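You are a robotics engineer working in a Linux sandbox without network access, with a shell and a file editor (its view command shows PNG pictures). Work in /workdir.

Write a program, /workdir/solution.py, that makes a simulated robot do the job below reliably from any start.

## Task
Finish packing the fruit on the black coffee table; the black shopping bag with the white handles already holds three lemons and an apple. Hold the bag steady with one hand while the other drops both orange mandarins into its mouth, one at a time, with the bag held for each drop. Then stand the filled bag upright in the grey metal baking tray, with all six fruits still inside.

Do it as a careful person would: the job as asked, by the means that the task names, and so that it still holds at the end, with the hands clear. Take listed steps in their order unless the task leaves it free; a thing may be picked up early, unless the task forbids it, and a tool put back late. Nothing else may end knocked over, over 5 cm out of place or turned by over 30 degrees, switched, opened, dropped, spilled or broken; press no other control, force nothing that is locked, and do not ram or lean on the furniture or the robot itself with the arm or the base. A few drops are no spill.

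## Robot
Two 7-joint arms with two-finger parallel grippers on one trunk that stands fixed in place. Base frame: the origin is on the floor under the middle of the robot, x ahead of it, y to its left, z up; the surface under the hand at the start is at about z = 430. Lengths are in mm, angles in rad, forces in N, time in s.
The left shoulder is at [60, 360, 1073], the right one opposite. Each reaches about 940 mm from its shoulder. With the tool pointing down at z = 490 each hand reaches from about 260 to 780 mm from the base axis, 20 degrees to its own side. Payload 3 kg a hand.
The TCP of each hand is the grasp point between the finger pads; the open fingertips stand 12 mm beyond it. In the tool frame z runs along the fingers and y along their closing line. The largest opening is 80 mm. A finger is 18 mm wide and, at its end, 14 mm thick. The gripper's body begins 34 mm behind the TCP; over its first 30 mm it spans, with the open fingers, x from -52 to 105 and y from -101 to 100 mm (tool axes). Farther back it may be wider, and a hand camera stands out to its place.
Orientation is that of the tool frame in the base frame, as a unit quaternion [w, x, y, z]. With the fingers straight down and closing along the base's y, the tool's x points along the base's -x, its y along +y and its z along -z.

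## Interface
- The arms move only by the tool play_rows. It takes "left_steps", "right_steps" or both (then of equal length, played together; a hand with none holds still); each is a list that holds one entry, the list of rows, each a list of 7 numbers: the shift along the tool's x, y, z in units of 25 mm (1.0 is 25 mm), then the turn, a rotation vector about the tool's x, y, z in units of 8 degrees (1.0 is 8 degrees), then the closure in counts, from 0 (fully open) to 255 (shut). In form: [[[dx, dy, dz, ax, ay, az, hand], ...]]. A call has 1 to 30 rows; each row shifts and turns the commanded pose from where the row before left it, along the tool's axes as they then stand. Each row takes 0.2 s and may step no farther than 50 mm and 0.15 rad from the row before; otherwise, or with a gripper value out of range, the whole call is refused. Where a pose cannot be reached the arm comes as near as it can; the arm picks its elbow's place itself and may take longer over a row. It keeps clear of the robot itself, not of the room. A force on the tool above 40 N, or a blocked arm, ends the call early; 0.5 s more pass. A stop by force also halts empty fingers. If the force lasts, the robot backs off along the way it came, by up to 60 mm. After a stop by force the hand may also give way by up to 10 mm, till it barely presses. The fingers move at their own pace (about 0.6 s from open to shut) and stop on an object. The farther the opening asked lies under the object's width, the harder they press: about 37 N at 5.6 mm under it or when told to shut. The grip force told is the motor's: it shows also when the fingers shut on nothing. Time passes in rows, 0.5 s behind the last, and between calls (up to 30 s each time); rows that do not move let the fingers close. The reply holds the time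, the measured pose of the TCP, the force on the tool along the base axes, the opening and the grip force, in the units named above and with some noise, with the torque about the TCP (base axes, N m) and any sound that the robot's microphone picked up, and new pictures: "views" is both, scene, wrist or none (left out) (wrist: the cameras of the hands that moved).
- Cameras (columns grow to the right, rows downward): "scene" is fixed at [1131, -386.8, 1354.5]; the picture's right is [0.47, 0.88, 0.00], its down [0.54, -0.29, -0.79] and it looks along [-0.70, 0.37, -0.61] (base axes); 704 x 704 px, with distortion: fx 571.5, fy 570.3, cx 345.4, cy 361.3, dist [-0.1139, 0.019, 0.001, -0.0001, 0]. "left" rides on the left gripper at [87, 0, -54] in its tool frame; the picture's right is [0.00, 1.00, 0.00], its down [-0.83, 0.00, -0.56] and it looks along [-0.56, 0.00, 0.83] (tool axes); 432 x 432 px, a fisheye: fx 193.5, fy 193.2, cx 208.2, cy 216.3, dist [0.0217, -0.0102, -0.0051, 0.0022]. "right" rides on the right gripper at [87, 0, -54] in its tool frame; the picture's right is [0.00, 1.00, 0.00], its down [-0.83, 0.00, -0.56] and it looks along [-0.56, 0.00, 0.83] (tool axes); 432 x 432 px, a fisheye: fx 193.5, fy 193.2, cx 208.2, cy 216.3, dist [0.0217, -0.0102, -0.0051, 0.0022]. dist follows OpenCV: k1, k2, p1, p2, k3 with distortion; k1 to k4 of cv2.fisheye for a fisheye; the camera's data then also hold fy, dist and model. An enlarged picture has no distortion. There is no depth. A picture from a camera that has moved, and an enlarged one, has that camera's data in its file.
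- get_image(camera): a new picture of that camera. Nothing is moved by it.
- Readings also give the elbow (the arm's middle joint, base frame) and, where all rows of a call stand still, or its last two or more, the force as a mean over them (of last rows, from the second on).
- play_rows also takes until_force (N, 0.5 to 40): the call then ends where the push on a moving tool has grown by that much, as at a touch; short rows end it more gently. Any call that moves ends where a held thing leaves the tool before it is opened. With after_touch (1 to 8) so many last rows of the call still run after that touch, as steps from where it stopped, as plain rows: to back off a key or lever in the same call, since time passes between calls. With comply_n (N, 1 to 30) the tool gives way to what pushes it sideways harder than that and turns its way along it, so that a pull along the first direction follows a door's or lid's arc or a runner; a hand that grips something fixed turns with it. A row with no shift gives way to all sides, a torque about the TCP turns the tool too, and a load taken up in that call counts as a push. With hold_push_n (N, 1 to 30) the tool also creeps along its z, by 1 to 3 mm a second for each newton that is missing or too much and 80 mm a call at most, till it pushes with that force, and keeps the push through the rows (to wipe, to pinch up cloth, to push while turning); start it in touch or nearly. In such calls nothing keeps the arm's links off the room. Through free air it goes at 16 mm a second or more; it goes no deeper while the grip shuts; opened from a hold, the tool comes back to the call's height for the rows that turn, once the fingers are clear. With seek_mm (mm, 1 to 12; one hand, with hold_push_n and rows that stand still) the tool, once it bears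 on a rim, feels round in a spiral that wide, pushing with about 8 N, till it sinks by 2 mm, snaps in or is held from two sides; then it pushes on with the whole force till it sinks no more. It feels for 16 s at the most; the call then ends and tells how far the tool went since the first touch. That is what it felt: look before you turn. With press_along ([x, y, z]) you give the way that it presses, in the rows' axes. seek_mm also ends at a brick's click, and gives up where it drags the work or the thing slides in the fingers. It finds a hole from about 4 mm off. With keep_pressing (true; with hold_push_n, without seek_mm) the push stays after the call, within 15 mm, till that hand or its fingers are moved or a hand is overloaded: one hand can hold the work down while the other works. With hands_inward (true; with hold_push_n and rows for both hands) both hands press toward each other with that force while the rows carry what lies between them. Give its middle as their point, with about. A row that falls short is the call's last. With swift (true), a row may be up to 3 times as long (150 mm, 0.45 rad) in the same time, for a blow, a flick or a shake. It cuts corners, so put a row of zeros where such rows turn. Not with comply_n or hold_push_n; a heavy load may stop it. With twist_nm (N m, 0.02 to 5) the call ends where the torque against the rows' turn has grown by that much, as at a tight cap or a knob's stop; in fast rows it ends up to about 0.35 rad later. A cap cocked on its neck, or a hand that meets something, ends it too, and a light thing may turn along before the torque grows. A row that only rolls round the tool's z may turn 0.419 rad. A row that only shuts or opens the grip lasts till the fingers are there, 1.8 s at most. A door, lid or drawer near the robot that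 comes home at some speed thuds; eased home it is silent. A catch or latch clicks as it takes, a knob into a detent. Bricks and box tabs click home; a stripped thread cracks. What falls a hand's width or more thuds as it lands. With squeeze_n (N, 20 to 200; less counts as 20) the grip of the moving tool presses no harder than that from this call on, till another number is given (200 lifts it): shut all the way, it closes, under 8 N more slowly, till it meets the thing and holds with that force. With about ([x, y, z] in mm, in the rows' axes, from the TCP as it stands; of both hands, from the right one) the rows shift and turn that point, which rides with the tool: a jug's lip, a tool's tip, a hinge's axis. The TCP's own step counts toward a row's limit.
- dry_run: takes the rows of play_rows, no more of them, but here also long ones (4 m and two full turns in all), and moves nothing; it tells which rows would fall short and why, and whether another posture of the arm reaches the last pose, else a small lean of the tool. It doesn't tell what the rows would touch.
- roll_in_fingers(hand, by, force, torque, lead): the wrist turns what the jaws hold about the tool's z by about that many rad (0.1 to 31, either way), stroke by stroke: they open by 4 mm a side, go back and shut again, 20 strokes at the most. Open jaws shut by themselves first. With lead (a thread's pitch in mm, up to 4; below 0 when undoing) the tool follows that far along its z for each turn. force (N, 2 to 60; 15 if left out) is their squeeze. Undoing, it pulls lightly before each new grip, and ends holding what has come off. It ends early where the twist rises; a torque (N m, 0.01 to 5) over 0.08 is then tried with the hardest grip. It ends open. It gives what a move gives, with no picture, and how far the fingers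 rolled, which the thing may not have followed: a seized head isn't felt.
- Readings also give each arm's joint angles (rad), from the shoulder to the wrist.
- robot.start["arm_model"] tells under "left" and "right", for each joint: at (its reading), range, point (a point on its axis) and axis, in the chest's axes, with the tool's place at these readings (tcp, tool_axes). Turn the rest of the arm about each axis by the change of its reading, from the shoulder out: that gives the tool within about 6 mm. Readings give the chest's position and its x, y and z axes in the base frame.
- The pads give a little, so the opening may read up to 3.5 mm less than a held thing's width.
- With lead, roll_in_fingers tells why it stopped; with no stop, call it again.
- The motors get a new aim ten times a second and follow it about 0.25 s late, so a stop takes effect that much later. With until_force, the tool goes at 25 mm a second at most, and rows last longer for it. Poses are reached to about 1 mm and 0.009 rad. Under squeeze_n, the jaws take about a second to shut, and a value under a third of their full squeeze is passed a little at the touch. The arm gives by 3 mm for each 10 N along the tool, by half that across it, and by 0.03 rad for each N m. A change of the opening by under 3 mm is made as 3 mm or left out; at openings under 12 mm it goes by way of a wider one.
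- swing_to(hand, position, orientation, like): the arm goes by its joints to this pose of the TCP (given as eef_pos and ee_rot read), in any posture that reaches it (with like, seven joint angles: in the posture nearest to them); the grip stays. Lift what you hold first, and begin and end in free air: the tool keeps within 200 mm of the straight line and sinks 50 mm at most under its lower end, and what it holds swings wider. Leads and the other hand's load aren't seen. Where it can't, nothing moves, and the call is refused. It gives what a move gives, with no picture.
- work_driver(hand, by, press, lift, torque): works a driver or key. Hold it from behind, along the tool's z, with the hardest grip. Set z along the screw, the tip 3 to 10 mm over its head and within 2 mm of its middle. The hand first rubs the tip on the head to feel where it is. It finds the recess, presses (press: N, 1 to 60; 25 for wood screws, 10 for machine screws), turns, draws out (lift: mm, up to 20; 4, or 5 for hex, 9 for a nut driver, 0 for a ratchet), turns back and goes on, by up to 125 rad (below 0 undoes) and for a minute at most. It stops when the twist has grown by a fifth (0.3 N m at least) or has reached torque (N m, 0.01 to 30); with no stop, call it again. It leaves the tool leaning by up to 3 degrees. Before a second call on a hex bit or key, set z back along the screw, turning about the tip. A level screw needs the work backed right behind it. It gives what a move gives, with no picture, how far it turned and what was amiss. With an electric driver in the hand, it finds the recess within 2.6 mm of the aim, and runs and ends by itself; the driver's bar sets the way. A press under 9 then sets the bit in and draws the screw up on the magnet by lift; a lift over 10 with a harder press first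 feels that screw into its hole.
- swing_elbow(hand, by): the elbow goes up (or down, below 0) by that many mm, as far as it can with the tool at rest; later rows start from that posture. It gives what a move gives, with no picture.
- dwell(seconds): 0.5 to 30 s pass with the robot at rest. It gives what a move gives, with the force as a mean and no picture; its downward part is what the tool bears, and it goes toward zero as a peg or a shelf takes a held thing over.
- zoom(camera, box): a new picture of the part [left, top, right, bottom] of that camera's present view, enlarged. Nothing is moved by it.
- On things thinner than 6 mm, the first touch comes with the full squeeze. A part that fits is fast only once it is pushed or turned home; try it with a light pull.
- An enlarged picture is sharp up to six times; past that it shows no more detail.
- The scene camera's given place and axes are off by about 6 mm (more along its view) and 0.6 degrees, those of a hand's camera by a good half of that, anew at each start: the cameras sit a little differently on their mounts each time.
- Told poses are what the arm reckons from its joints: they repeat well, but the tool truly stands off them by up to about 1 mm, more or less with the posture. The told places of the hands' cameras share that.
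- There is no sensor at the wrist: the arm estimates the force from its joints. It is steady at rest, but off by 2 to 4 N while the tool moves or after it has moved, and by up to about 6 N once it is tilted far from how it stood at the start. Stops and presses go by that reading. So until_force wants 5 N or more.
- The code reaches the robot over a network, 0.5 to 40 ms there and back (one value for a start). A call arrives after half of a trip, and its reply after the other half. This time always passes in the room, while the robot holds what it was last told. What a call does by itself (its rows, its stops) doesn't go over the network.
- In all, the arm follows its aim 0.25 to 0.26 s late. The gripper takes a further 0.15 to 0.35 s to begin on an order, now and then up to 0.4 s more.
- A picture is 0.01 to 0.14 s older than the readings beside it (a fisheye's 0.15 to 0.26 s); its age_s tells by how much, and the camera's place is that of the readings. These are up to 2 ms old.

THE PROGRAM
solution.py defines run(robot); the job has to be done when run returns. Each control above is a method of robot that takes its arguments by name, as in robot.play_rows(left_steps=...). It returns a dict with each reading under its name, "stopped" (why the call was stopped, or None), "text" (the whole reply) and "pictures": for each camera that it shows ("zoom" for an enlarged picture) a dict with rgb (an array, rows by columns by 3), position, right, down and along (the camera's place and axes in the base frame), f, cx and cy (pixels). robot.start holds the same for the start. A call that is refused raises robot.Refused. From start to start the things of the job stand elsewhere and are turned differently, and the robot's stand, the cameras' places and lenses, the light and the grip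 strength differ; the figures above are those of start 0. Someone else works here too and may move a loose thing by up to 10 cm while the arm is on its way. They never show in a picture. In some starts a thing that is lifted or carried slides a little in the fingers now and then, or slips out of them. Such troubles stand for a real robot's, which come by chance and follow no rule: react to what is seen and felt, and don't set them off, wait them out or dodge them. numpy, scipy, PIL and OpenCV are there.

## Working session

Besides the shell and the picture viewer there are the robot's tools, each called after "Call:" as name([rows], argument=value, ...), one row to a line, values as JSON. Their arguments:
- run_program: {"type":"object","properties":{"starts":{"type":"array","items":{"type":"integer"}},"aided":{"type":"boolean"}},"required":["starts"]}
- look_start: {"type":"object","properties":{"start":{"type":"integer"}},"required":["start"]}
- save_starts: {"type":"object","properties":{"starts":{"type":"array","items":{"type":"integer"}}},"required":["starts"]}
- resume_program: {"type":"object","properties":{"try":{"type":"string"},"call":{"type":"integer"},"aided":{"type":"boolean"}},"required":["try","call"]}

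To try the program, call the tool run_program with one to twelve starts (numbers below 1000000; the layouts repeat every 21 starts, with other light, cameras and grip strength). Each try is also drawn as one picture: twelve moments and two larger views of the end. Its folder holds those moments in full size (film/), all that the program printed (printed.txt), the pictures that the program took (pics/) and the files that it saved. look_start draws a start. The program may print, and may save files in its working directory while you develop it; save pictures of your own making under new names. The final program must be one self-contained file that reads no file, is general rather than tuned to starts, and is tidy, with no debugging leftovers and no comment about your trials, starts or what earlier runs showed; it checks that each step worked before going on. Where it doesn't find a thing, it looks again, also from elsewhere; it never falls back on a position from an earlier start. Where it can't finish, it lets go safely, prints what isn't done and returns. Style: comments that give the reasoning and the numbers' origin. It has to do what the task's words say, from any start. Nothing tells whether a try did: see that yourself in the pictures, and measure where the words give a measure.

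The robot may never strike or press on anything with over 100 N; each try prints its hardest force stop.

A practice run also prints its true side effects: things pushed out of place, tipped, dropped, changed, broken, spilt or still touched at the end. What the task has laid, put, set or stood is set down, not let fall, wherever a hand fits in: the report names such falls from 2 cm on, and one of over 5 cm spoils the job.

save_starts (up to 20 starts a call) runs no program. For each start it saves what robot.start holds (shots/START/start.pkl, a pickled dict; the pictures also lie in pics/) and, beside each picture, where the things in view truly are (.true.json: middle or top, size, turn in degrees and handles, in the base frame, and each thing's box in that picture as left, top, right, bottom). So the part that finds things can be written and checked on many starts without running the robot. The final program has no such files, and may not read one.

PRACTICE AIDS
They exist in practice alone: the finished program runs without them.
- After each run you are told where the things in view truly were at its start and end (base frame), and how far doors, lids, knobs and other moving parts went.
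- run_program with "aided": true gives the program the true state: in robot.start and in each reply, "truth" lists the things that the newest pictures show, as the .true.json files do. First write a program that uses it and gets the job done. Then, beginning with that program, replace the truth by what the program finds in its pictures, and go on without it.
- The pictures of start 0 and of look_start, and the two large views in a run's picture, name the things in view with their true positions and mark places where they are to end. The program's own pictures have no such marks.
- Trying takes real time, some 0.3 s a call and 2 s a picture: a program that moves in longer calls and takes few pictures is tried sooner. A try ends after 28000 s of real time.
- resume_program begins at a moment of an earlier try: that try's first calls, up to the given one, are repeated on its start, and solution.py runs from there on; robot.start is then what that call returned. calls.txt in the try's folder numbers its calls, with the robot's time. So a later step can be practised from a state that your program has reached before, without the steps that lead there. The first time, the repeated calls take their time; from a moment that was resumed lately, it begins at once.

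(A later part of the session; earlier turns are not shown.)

View /workdir/dev/m0.png

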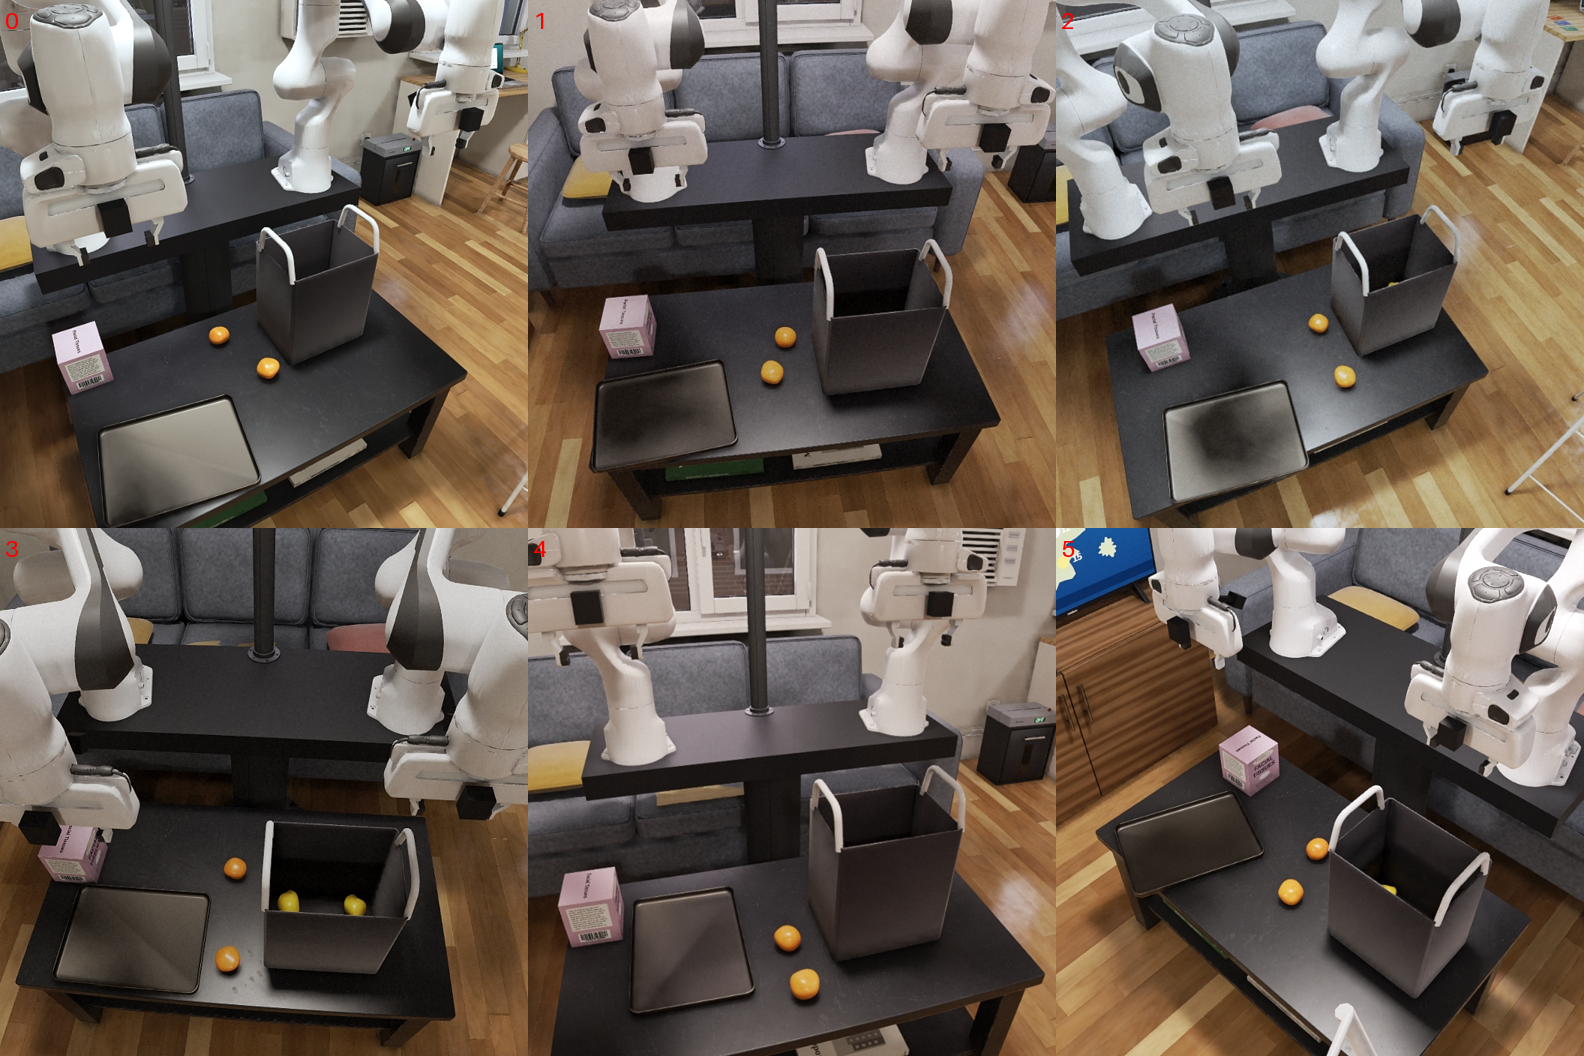

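View /workdir/dev/m1.png

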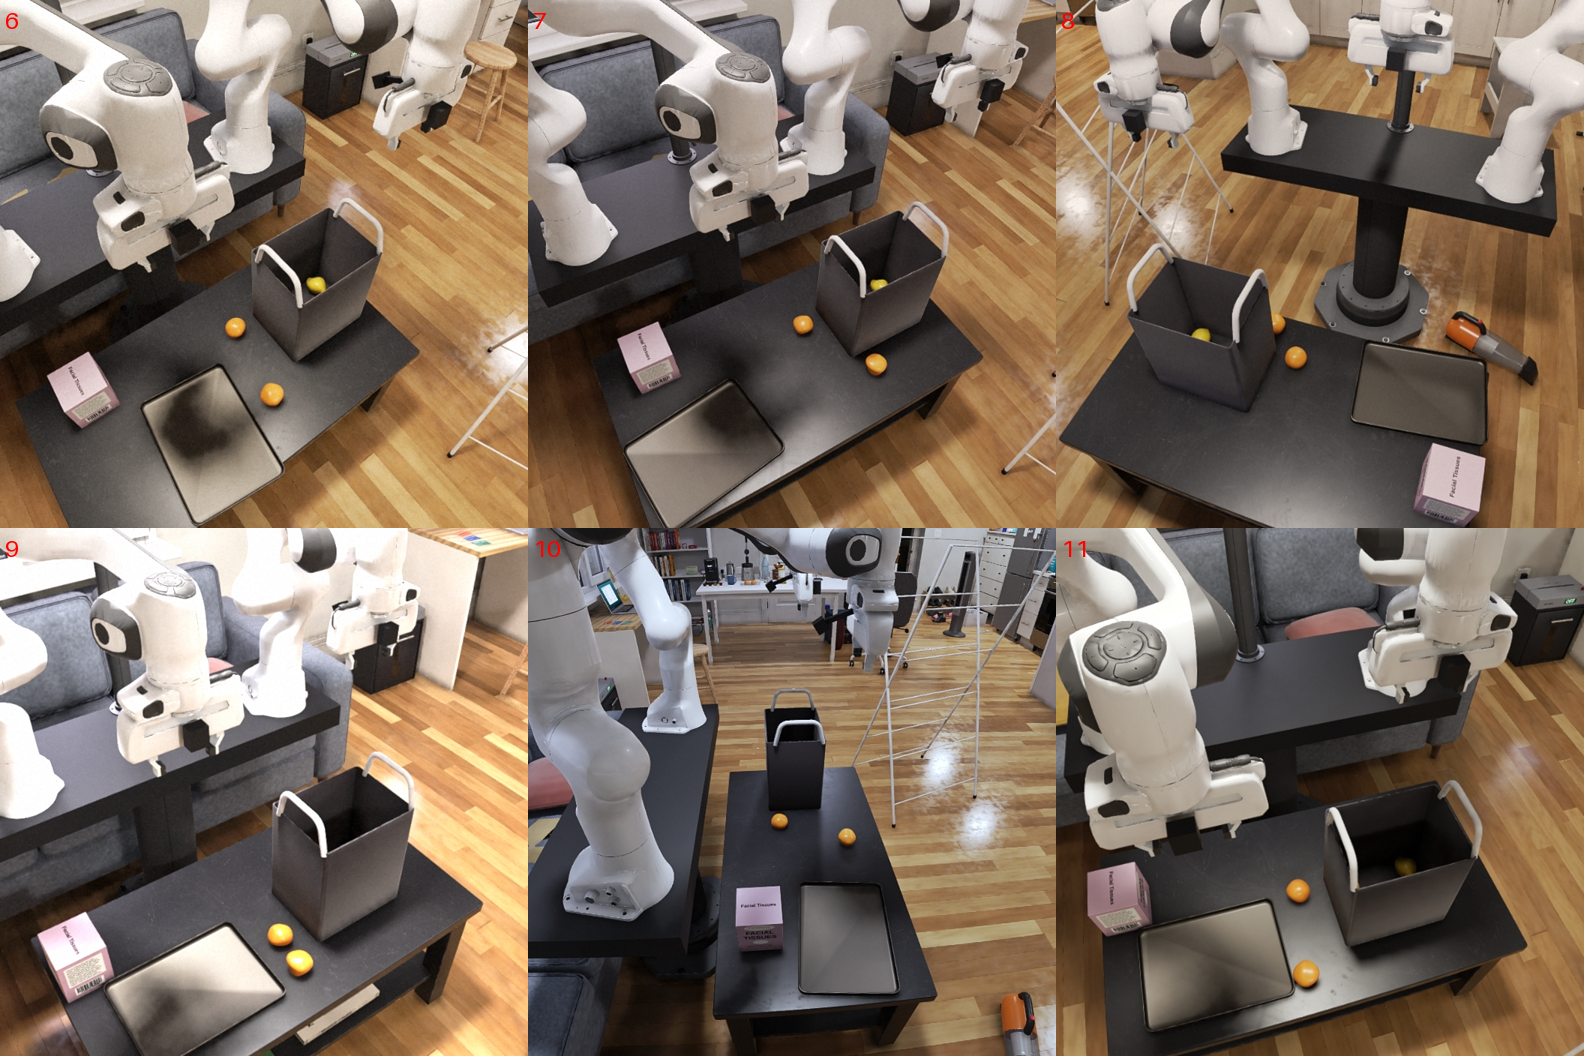

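View /workdir/dev/m2.png

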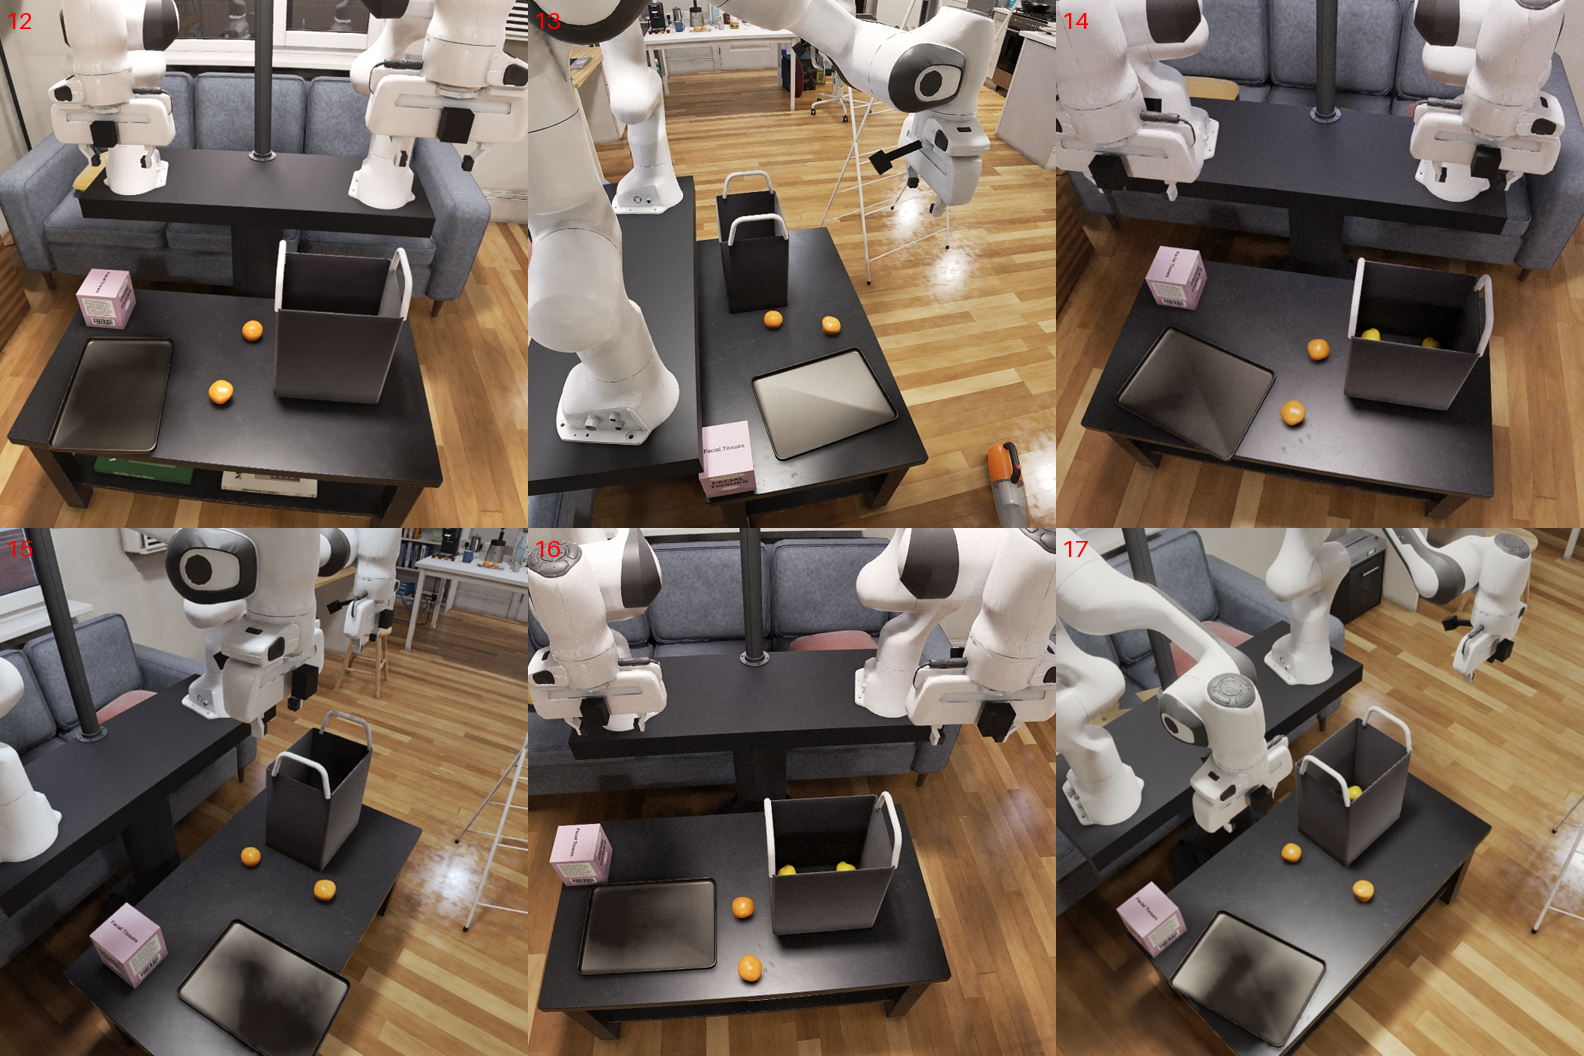

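View /workdir/dev/m3.png

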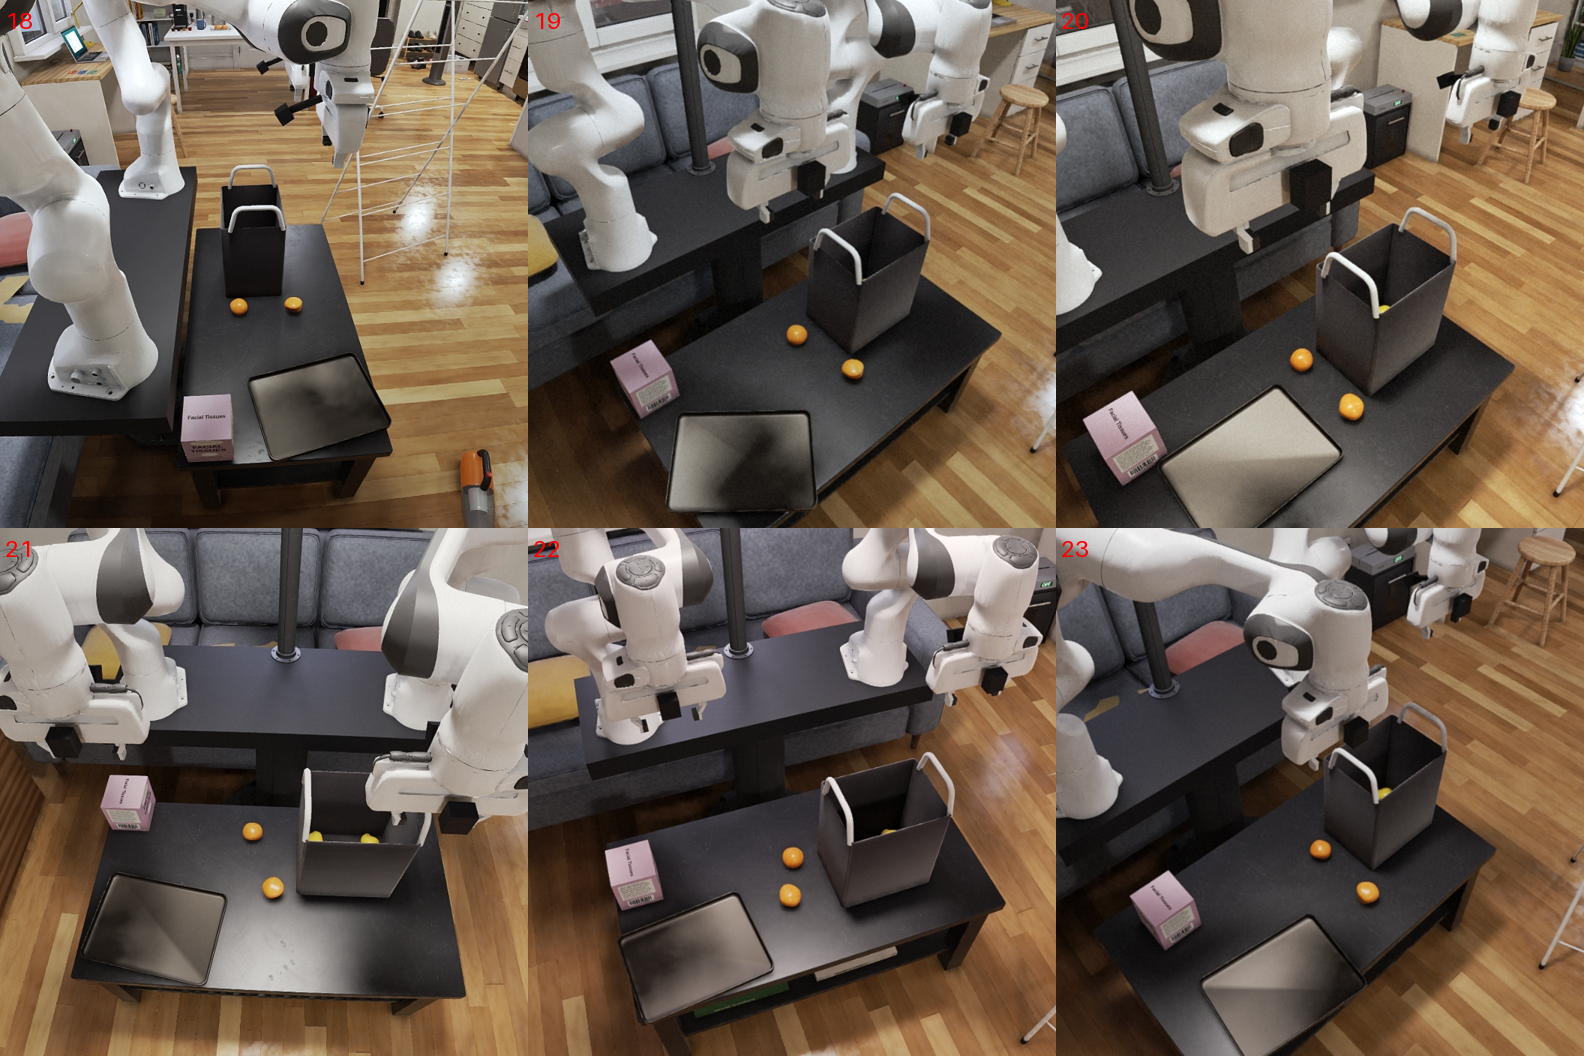

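```bash
cd /workdir; cat > dev/base.py <<'E'
import numpy as np, cv2, pickle, time
from scipy.spatial.transform import Rotation as Rot
np.set_printoptions(precision=1,suppress=True,linewidth=200)
DOWN=np.diag([-1.,1,-1])
def Rz(d): return Rot.from_euler('z',d,degrees=True).as_matrix()
def Rx(d): return Rot.from_euler('x',d,degrees=True).as_matrix()
def Ry(d): return Rot.from_euler('y',d,degrees=True).as_matrix()
class B:
    def __init__(s,robot):
        s.r=robot; s.last=dict(robot.start); s.grip={'left':0,'right':0}; s.n=0
    def pose(s,h):
        q=s.last[h+'_ee_rot']
        return np.array(s.last[h+'_eef_pos'],float),Rot.from_quat([q[1],q[2],q[3],q[0]]).as_matrix()
    def note(s,r):
        s.last.update(r); return r
    def rows(s,h,p1,R1,n):
        p0,R0=s.pose(h); w=Rot.from_matrix(R0.T@R1).as_rotvec()/n; out=[]; R=R0
        for i in range(n):
            out.append([*(R.T@(np.array(p1)-p0)/n/25),*(w/np.radians(8)),s.grip[h]])
            R=R@Rot.from_rotvec(w).as_matrix()
        return [[float(v) for v in r] for r in out]
    def move(s,step=30,**kw):
        t={h:kw.pop(h) for h in ('left','right') if h in kw}
        n=1
        for h,(p,R) in t.items():
            p0,R0=s.pose(h)
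            n=max(n,int(np.ceil(np.linalg.norm(p-p0)/step)),int(np.ceil(Rot.from_matrix(R0.T@R).magnitude()/(0.004*step))))
        n=min(n,30)
        r=s.note(s.r.play_rows(**{h+'_steps':[s.rows(h,p,R,n)] for h,(p,R) in t.items()},**kw))
        for h,(p,R) in t.items():
            p0,R0=s.pose(h)
            print(h,'to',np.array(p,float),'err',p0-p,'%.3f'%Rot.from_matrix(R0.T@R).magnitude(),'F',r[h+'_wrist_force'],'T',r[h+'_torque'],'w',r[h+'_gripper_width'],'q',r[h+'_joint angles'],r['stopped'])
        return r
    def close(s,h,c,**kw):
        s.grip[h]=c
        r=s.note(s.r.play_rows(**{h+'_steps':[[[0,0,0,0,0,0,c]]*3]},**kw))
        print(h,'grip',c,r[h+'_gripper_width'],r[h+'_grip_force'],r[h+'_wrist_force'])
        return r
    def save(s,name,r):
        pickle.dump(r,open(name+'.pkl','wb'))
    def truth(s,name='shopping bag',r=None):
        r=r or s.note(s.r.get_image(camera='scene'))
        t=r['truth']
        if isinstance(t,dict): t=t.get('things',t)
        return [x for x in t if x['name']==name]
E
cat dev/base.py > solution.py; cat >> solution.py <<'E'
def run(robot):
    b=B(robot)
    print(robot.start['truth'])
    r=robot.zoom(camera='scene',box=[320,260,560,500]); b.save('z0',r); print(r['text']); print({k:v for k,v in r['pictures']['zoom'].items() if k!='rgb'}, r['pictures']['zoom']['rgb'].shape)
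    r=b.move(left=([371,310,900],DOWN),right=([371,50,900],DOWN),views='both'); b.save('a',r); print(r['text']); print(r.keys())
    r=robot.zoom(camera='left',box=[108,0,308,200]); b.save('z1',r);print({k:v for k,v in r['pictures']['zoom'].items() if k!='rgb'}, r['pictures']['zoom']['rgb'].shape)
    r=b.move(left=([371,308,800],DOWN),right=([371,52,800],DOWN),views='both',step=15); b.save('b',r)
    b.close('left',255); b.close('right',255,views='both')
    print(b.truth())
    print(robot.dwell(seconds=1)['text'])
    r=b.move(left=([371,308,840],DOWN),right=([371,52,840],DOWN),views='both',step=10); b.save('c',r)
    print(robot.dwell(seconds=1)['text'])
    print(b.truth())
    r=b.move(left=([371,308,800],DOWN),right=([371,52,800],DOWN),step=10)
    b.close('right',0)
    r=b.move(right=([450,-200,950],DOWN))
    r=b.move(left=([371,308,840],DOWN),views='both',step=10); b.save('d',r)
    print(robot.dwell(seconds=1)['text'])
    print(b.truth())
    r=b.move(left=([371,308,800],DOWN),step=10)
    b.close('left',0)
    r=b.move(left=([371,308,950],DOWN))
E
```

```text
(no output)
```

Call:
run_program(starts=[0], aided=true)

```text
start 0: the program ran to its end; ended at 26 s after 20 calls; force stops 1, the hardest at 43 N; side effects: shopper tipped; lemon on the floor; lemon was pushed out of place; picture: runs/003_start0/film.png
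truly, at the start (base frame, mm): shopping bag middle [371.0, 180.0, 619.0], turned 0.0 degrees; mandarin middle [464.0, -14.0, 454.0], turned 3.0 degrees; mandarin middle [289.0, -79.0, 454.0], turned -33.0 degrees; baking sheet middle [581.0, -319.0, 439.0], turned 81.0 degrees
truly, at the end (base frame, mm): shopping bag middle [615.0, 272.0, 589.0], turned -12.0 degrees; mandarin middle [464.0, -14.0, 454.0], turned 3.0 degrees; mandarin middle [289.0, -79.0, 454.0], turned -33.0 degrees; baking sheet middle [581.0, -319.0, 439.0], turned 81.0 degrees; apple middle [494.0, 207.0, 482.0], turned 94.0 degrees; lemon middle [314.0, 182.0, 456.0], turned 12.0 degrees
[1.0, 0.0, -0.0001], [0.0, 1.0, 0.0], [0.0001, 0.0, 1.0]]
[{'name': 'shopping bag', 'centre': [369.0, 179.0, 660.0], 'size': [200.0, 270.0, 379.0], 'yaw': 0.0, 'tilt': 1, 'foot_top_z': [469.0, 851.0]}]
left to [371. 308. 800.] err [ 0.1 -0.8  0.9] 0.007 F [-1.2, -7.1, -3.7] T [0.18, -0.12, 0.01] w 13.3 q [0.093, 0.079, 0.049, 2.962, -0.112, 0.101, 0.253] None
right to [371.  52. 800.] err [ 0.3 -0.3  0.3] 0.004 F [0.4, 6.9, -1.1] T [-0.18, 0.24, 0.04] w 13.3 q [0.618, 0.435, 0.271, 2.32, -0.29, 0.417, 1.129] None
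right grip 0 79.6 0.4 [0.5, 0.9, 1.2]
right to [ 450. -200.  950.] err [ -70.   225.9 -127.4] 0.025 F [1.4, -0.4, 0.6] T [-0.01, 0.07, -0.21] w 79.6 q [0.543, 0.344, 0.302, 2.395, -0.246, 0.414, 1.033] stopped in row 3 (left hand): the force on the tool passed its limit at 43 N (the readings are from after the stop); the commanded pose is now the measured one
left to [371. 308. 840.] err [-0.3  0.3  0.5] 0.004 F [-1.1, 0.4, -6.9] T [0.22, -0.3, -0.08] w 8.6 q [0.033, -0.115, 0.152, 2.988, 0.054, 0.267, 0.131] None
clock: 22.8
left_eef_pos: [371.0, 308.2, 840.6]
left_ee_rot: [0.003, 0.005, 1.0, -0.004]
left_wrist_force: [-0.4, -1.9, 1.2]
left_mean force: [-0.14, -0.26, -3.48]
left_torque: [-0.12, -0.12, -0.1]
left_gripper_width: 0.0
left_grip_force: 29.1
left_joint angles: [0.051, -0.113, 0.136, 2.99, 0.093, 0.26, 0.087]
left_elbow: [105.0, 347.1, 1396.0]
right_eef_pos: [380.0, 25.2, 822.7]
right_ee_rot: [0.005, -0.008, 1.0, 0.007]
right_wrist_force: [0.2, -1.3, 0.9]
right_mean force: [0.45, -1.24, 0.65]
right_torque: [0.01, 0.07, -0.15]
right_gripper_width: 79.6
right_grip_force: 0.0
right_joint angles: [0.545, 0.342, 0.3, 2.396, -0.246, 0.412, 1.037]
right_elbow: [202.1, -246.0, 1343.9]
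chest position: [-0.2, -0.1, 1073.1]
chest axes: [[1.0, 0.0, 0.0003], [0.0, 1.0, 0.0001], [-0.0003, -0.0001, 1.0]]
heard: thud, thud, thud
stops so far: 1, the hardest at 43 N
[{'name': 'shopping bag', 'centre': [419.0, 245.0, 642.0], 'size': [200.0, 270.0, 379.0], 'yaw': 14.0, 'tilt': 14, 'foot_top_z': [417.0, 866.0]}]
left to [371. 308. 800.] err [-0.4  0.6 38.7] 0.014 F [1.4, -0.1, -0.5] T [-0.19, 0.04, -0.09] w 0.0 q [0.051, -0.106, 0.136, 2.991, 0.091, 0.25, 0.087] stopped in row 1 (left hand): the held thing left the tool; the commanded pose is now the measured one
left grip 0 79.6 0.0 [0.9, -0.3, 0.5]
left to [371. 308. 950.] err [ 0.3  0.3 -0.9] 0.003 F [0.0, 2.7, 0.7] T [-0.37, 0.08, -0.18] w 80.0 q [0.063, -0.539, 0.122, 2.944, 0.094, 0.737, 0.094] None
```

```bash
cd /workdir; ls -R runs/003_start0 | head -60; cat runs/003_start0/calls.txt | cut -c1-200; grep -v "^chest\|elbow\|ee_rot" runs/003_start0/printed.txt | cut -c1-420 | head -75
```

```text
runs/003_start0:
a.pkl
b.pkl
c.pkl
calls.txt
d.pkl
film
film.png
pics
printed.txt
solution.py
z0.pkl
z1.pkl

runs/003_start0/film:
00_0s.png
01_4s.png
02_6s.png
03_10s.png
04_10s.png
05_13s.png
06_13s.png
07_14s.png
08_20s.png
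09_21s.png
10_23s.png
11_26s.png

runs/003_start0/pics:
000_left.json
000_left.png
000_right.json
000_right.png
000_scene.json
000_scene.png
001_zoom.json
001_zoom.png
002_left.json
002_left.png
002_right.json
002_right.png
002_scene.json
002_scene.png
003_zoom.json
003_zoom.png
004_left.json
004_left.png
004_right.json
004_right.png
004_scene.json
004_scene.png
006_right.json
006_right.png
006_scene.json
006_scene.png
007_scene.json
007_scene.png
009_left.json
009_left.png
009_right.json
1 0.1 s zoom
2 3.8 s play_rows
3 3.9 s zoom
4 5.8 s play_rows
5 8.0 s play_rows
6 9.7 s play_rows
7 9.7 s get_image
8 11.2 s dwell
9 12.7 s play_rows
10 14.3 s dwell
11 14.3 s get_image
12 15.6 s play_rows
13 18.8 s play_rows
14 19.8 s play_rows
15 21.3 s play_rows
16 22.8 s dwell
17 22.8 s get_image
18 23.3 s play_rows
19 25.0 s play_rows
20 26.3 s play_rows
[{'name': 'shopping bag', 'centre': [371.0, 180.0, 619.0], 'size': [200.0, 270.0, 379.0], 'yaw': 0.0, 'tilt': 0, 'foot_top_z': [430.0, 809.0]}, {'name': 'mandarin', 'centre': [464.0, -14.0, 454.0], 'size': [60.0, 57.0, 48.0], 'yaw': 3.0, 'tilt': 0, 'foot_top_z': [430.0, 478.0]}, {'name': 'mandarin', 'centre': [289.0, -79.0, 454.0], 'size': [60.0, 57.0, 48.0], 'yaw': -33.0, 'tilt': 0, 'foot_top_z': [430.0, 478.0]}, {'
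2.86 times; it has an f, cx and cy of its own
{'position': array([1131. , -386.8, 1354.5]), 'right': array([0.5, 0.9, 0. ]), 'down': array([ 0.5, -0.3, -0.8]), 'along': array([-0.7,  0.4, -0.6]), 'f': 1637.0, 'cx': 74.0, 'cy': 296.9, 'age_s': 0.103} (704, 704, 3)
left to [371. 310. 900.] err [ 0.2  0.  -0.6] 0.002 F [0.4, -0.4, -0.2] T [-0.07, -0.01, -0.02] w 80.0 q [0.106, -0.368, 0.066, 2.985, 0.047, 0.524, 0.127] None
right to [371.  50. 900.] err [-0.4  0.7 -0.8] 0.003 F [1.0, -1.7, 2.5] T [0.15, 0.14, -0.01] w 80.0 q [0.538, 0.188, 0.38, 2.342, -0.122, 0.628, 1.012] None
clock: 3.8
left_eef_pos: [371.2, 310.0, 899.4]
left_wrist_force: [0.4, -0.4, -0.2]
left_torque: [-0.07, -0.01, -0.02]
left_gripper_width: 80.0
left_grip_force: 0.1
left_joint angles: [0.106, -0.368, 0.066, 2.985, 0.047, 0.524, 0.127]
right_eef_pos: [370.6, 50.7, 899.2]
right_wrist_force: [1.0, -1.7, 2.5]
right_torque: [0.15, 0.14, -0.01]
right_gripper_width: 80.0
right_grip_force: 0.1
right_joint angles: [0.538, 0.188, 0.38, 2.342, -0.122, 0.628, 1.012]
left joints allow a turn about the tool's z of: [4.538, -2.618]
right joints allow a turn about the tool's z of: [1.047, -5.236]
{'position': array([284. , 310.5, 952.3]), 'right': array([-0.,  1.,  0.]), 'down': array([ 0.8, -0. ,  0.6]), 'along': array([ 0.6,  0. , -0.8]), 'f': 100.7, 'cx': 215.8, 'cy': 215.8, 'age_s': 0.172} (432, 432, 3)
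left to [371. 308. 800.] err [ 0.3  0.  -0.3] 0.002 F [-0.5, 0.7, 0.3] T [-0.28, -0.08, 0.02] w 80.0 q [0.089, 0.084, 0.061, 2.962, -0.056, 0.096, 0.204] None
right to [371.  52. 800.] err [ 0.5 -0.5  0.2] 0.000 F [1.2, -0.7, 0.6] T [0.05, 0.31, -0.07] w 80.0 q [0.611, 0.435, 0.278, 2.32, -0.288, 0.417, 1.127] None
left grip 255 11.3 36.4 [-0.7, 0.0, 0.2]
right grip 255 12.9 37.1 [1.1, 6.2, 1.6]
[{'name': 'shopping bag', 'centre': [371.0, 178.0, 620.0], 'size': [200.0, 270.0, 379.0], 'yaw': 0.0, 'tilt': 0, 'foot_top_z': [430.0, 809.0]}]
clock: 11.2
left_eef_pos: [370.7, 306.4, 799.4]
left_wrist_force: [0.4, -4.3, 0.1]
left_mean force: [-0.23, -4.29, 0.81]
left_torque: [0.07, 0.04, 0.02]
left_gripper_width: 13.3
left_grip_force: 37.3
left_joint angles: [0.093, 0.086, 0.063, 2.964, -0.056, 0.091, 0.208]
right_eef_pos: [371.4, 53.1, 799.2]
right_wrist_force: [0.4, 3.7, 1.2]
right_mean force: [0.57, 4.68, 1.56]
right_torque: [-0.06, 0.02, -0.11]
right_gripper_width: 13.3
right_grip_force: 36.7
right_joint angles: [0.614, 0.44, 0.276, 2.318, -0.29, 0.412, 1.131]
left to [371. 308. 840.] err [-0.1  0.7 -1.7] 0.010 F [-0.3, -6.4, -2.2] T [-0.29, 0.34, -0.16] w 13.3 q [0.093, -0.103, 0.082, 2.985, 0.047, 0.265, 0.126] None
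right to [371.  52. 840.] err [-0.6  0.3 -0.2] 0.004 F [1.4, 6.6, -4.2] T [-0.29, -0.15, -0.21] w 13.3 q [0.576, 0.335, 0.328, 2.335, -0.216, 0.501, 1.079] None
clock: 14.3
left_eef_pos: [370.7, 308.1, 839.0]
left_wrist_force: [-0.2, -6.9, -2.0]
left_mean force: [-0.02, -6.11, -2.76]
left_torque: [-0.14, 0.03, -0.22]
left_gripper_width: 13.3
left_grip_force: 37.4
left_joint angles: [0.087, -0.106, 0.089, 2.985, 0.035, 0.269, 0.138]
right_eef_pos: [370.3, 52.2, 839.9]
right_wrist_force: [1.1, 7.1, -4.0]
right_mean force: [0.81, 6.07, -3.13]
right_torque: [-0.31, 0.08, -0.18]
right_gripper_width: 13.3
right_grip_force: 36.9
right_joint angles: [0.576, 0.335, 0.328, 2.335, -0.218, 0.503, 1.08]
[{'name': 'shopping bag', 'centre': [369.0, 179.0, 660.0], 'size': [200.0, 270.0, 379.0], 'yaw': 0.0, 'tilt': 1, 'foot_top_z': [469.0, 851.0]}]
left to [371. 308. 800.] err [ 0.1 -0.8  0.9] 0.007 F [-1.2, -7.1, -3.7] T [0.18, -0.12, 0.01] w 13.3 q [0.093, 0.079, 0.049, 2.962, -0.112, 0.101, 0.253] None
right to [371.  52. 800.] err [ 0.3 -0.3  0.3] 0.004 F [0.4, 6.9, -1.1] T [-0.18, 0.24, 0.04] w 13.3 q [0.618, 0.435, 0.271, 2.32, -0.29, 0.417, 1.129] None
right grip 0 79.6 0.4 [0.5, 0.9, 1.2]
right to [ 450. -200.  950.] err [ -70.   225.9 -127.4] 0.025 F [1.4, -0.4, 0.6] T [-0.01, 0.07, -0.21] w 79.6 q [0.543, 0.344, 0.302, 2.395, -0.246, 0.414, 1.033] stopped in row 3 (left hand): the force on the tool passed its limit at 43 N (the readings are from after the stop); the commanded pose is now the measured one
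left to [371. 308. 840.] err [-0.3  0.3  0.5] 0.004 F [-1.1, 0.4, -6.9] T [0.22, -0.3, -0.08] w 8.6 q [0.033, -0.115, 0.152, 2.988, 0.054, 0.267, 0.131] None
clock: 22.8
left_eef_pos: [371.0, 308.2, 840.6]
left_wrist_force: [-0.4, -1.9, 1.2]
left_mean force: [-0.14, -0.26, -3.48]
left_torque: [-0.12, -0.12, -0.1]
left_gripper_width: 0.0
left_grip_force: 29.1
left_joint angles: [0.051, -0.113, 0.136, 2.99, 0.093, 0.26, 0.087]
right_eef_pos: [380.0, 25.2, 822.7]
right_wrist_force: [0.2, -1.3, 0.9]
right_mean force: [0.45, -1.24, 0.65]
```

View /workdir/runs/003_start0/film.png

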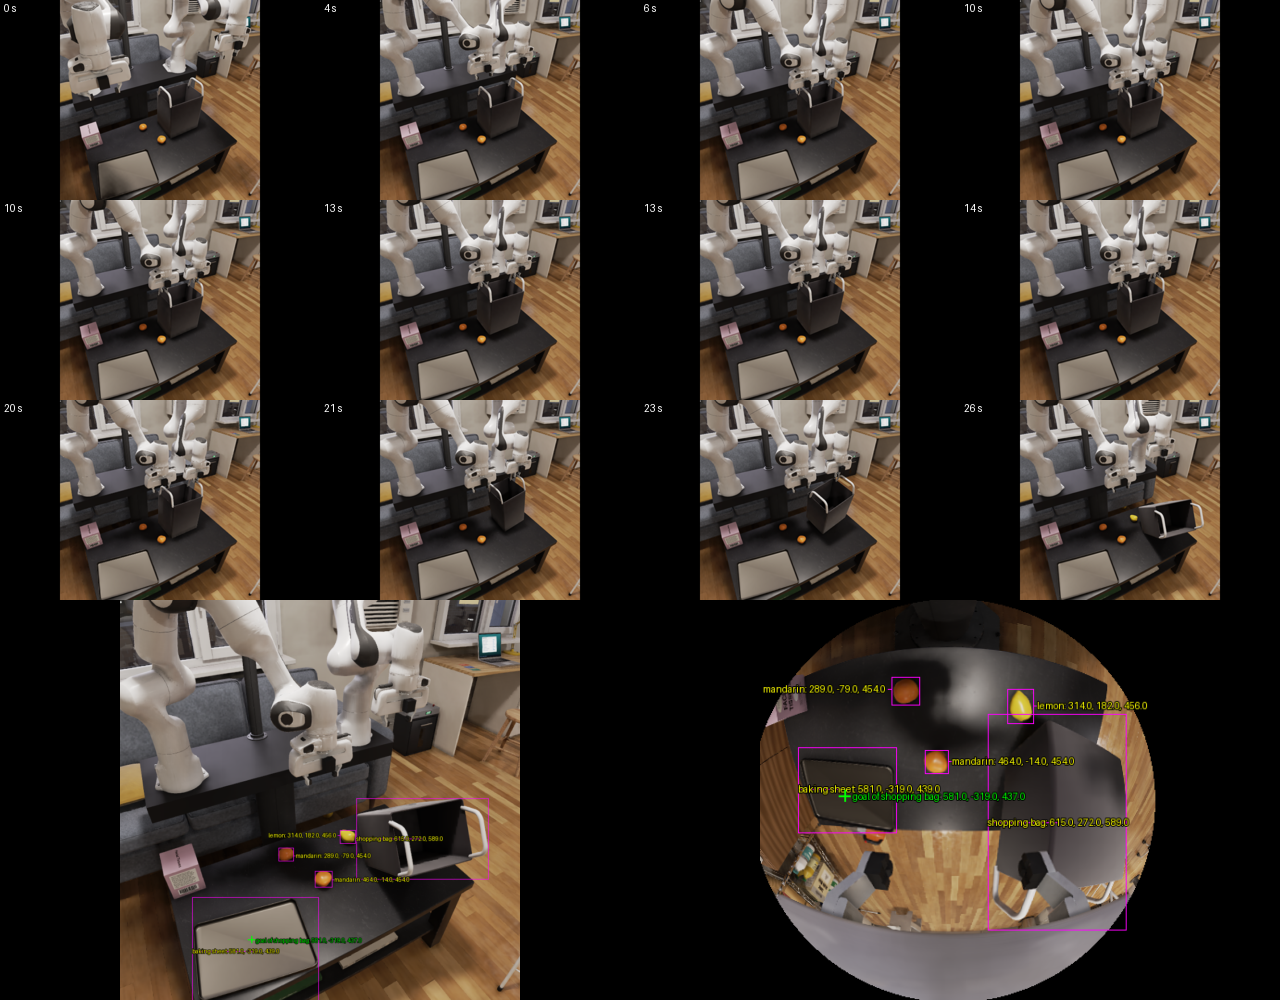

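```bash
cd /workdir; cat > dev/mont.py <<'E'
import sys
from PIL import Image,ImageDraw
out,cols,size=sys.argv[1],int(sys.argv[2]),int(sys.argv[3]); fs=sys.argv[4:]
rows=(len(fs)+cols-1)//cols
im=Image.new('RGB',(cols*size,rows*size))
for i,f in enumerate(fs):
    a=Image.open(f).convert('RGB'); k=size/max(a.size); a=a.resize((int(a.size[0]*k),int(a.size[1]*k)),Image.LANCZOS)
    ImageDraw.Draw(a).text((3,3),'/'.join(f.split('/')[-3::2]),fill='cyan',font_size=13)
    im.paste(a,(size*(i%cols),size*(i//cols)))
im.save(out)
E
R=runs/003_start0; ls $R/pics/*.png; python3 dev/mont.py dev/v.png 3 520 $R/pics/001_zoom.png $R/pics/002_left.png $R/pics/003_zoom.png $R/pics/009_left.png $R/pics/009_right.png $R/pics/015_left.png $R/film/09* $R/pics/017_scene.png $R/film/11*
```

```text
runs/003_start0/pics/000_left.png
runs/003_start0/pics/000_right.png
runs/003_start0/pics/000_scene.png
runs/003_start0/pics/001_zoom.png
runs/003_start0/pics/002_left.png
runs/003_start0/pics/002_right.png
runs/003_start0/pics/002_scene.png
runs/003_start0/pics/003_zoom.png
runs/003_start0/pics/004_left.png
runs/003_start0/pics/004_right.png
runs/003_start0/pics/004_scene.png
runs/003_start0/pics/006_right.png
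runs/003_start0/pics/006_scene.png
runs/003_start0/pics/007_scene.png
runs/003_start0/pics/009_left.png
runs/003_start0/pics/009_right.png
runs/003_start0/pics/009_scene.png
runs/003_start0/pics/011_scene.png
runs/003_start0/pics/016_left.png
runs/003_start0/pics/016_scene.png
runs/003_start0/pics/018_scene.pngTraceback (most recent call last):
  File "/workdir/dev/mont.py", line 7, in <module>
    a=Image.open(f).convert('RGB'); k=size/max(a.size); a=a.resize((int(a.size[0]*k),int(a.size[1]*k)),Image.LANCZOS)
      ~~~~~~~~~~^^^
    fp = builtins.open(filename, "rb")
FileNotFoundError: [Errno 2] No such file or directory: 'runs/003_start0/pics/015_left.png'
```

View /workdir/dev/v.png

```text
The path /workdir/dev/v.png does not exist. Please provide a valid path.
```

```bash
cd /workdir; R=runs/003_start0; python3 dev/mont.py dev/v.png 3 520 $R/pics/001_zoom.png $R/pics/002_left.png $R/pics/003_zoom.png $R/pics/009_left.png $R/pics/009_right.png $R/pics/016_left.png $R/film/09* $R/pics/018_scene.png $R/film/11*
```

```text
(no output)
```

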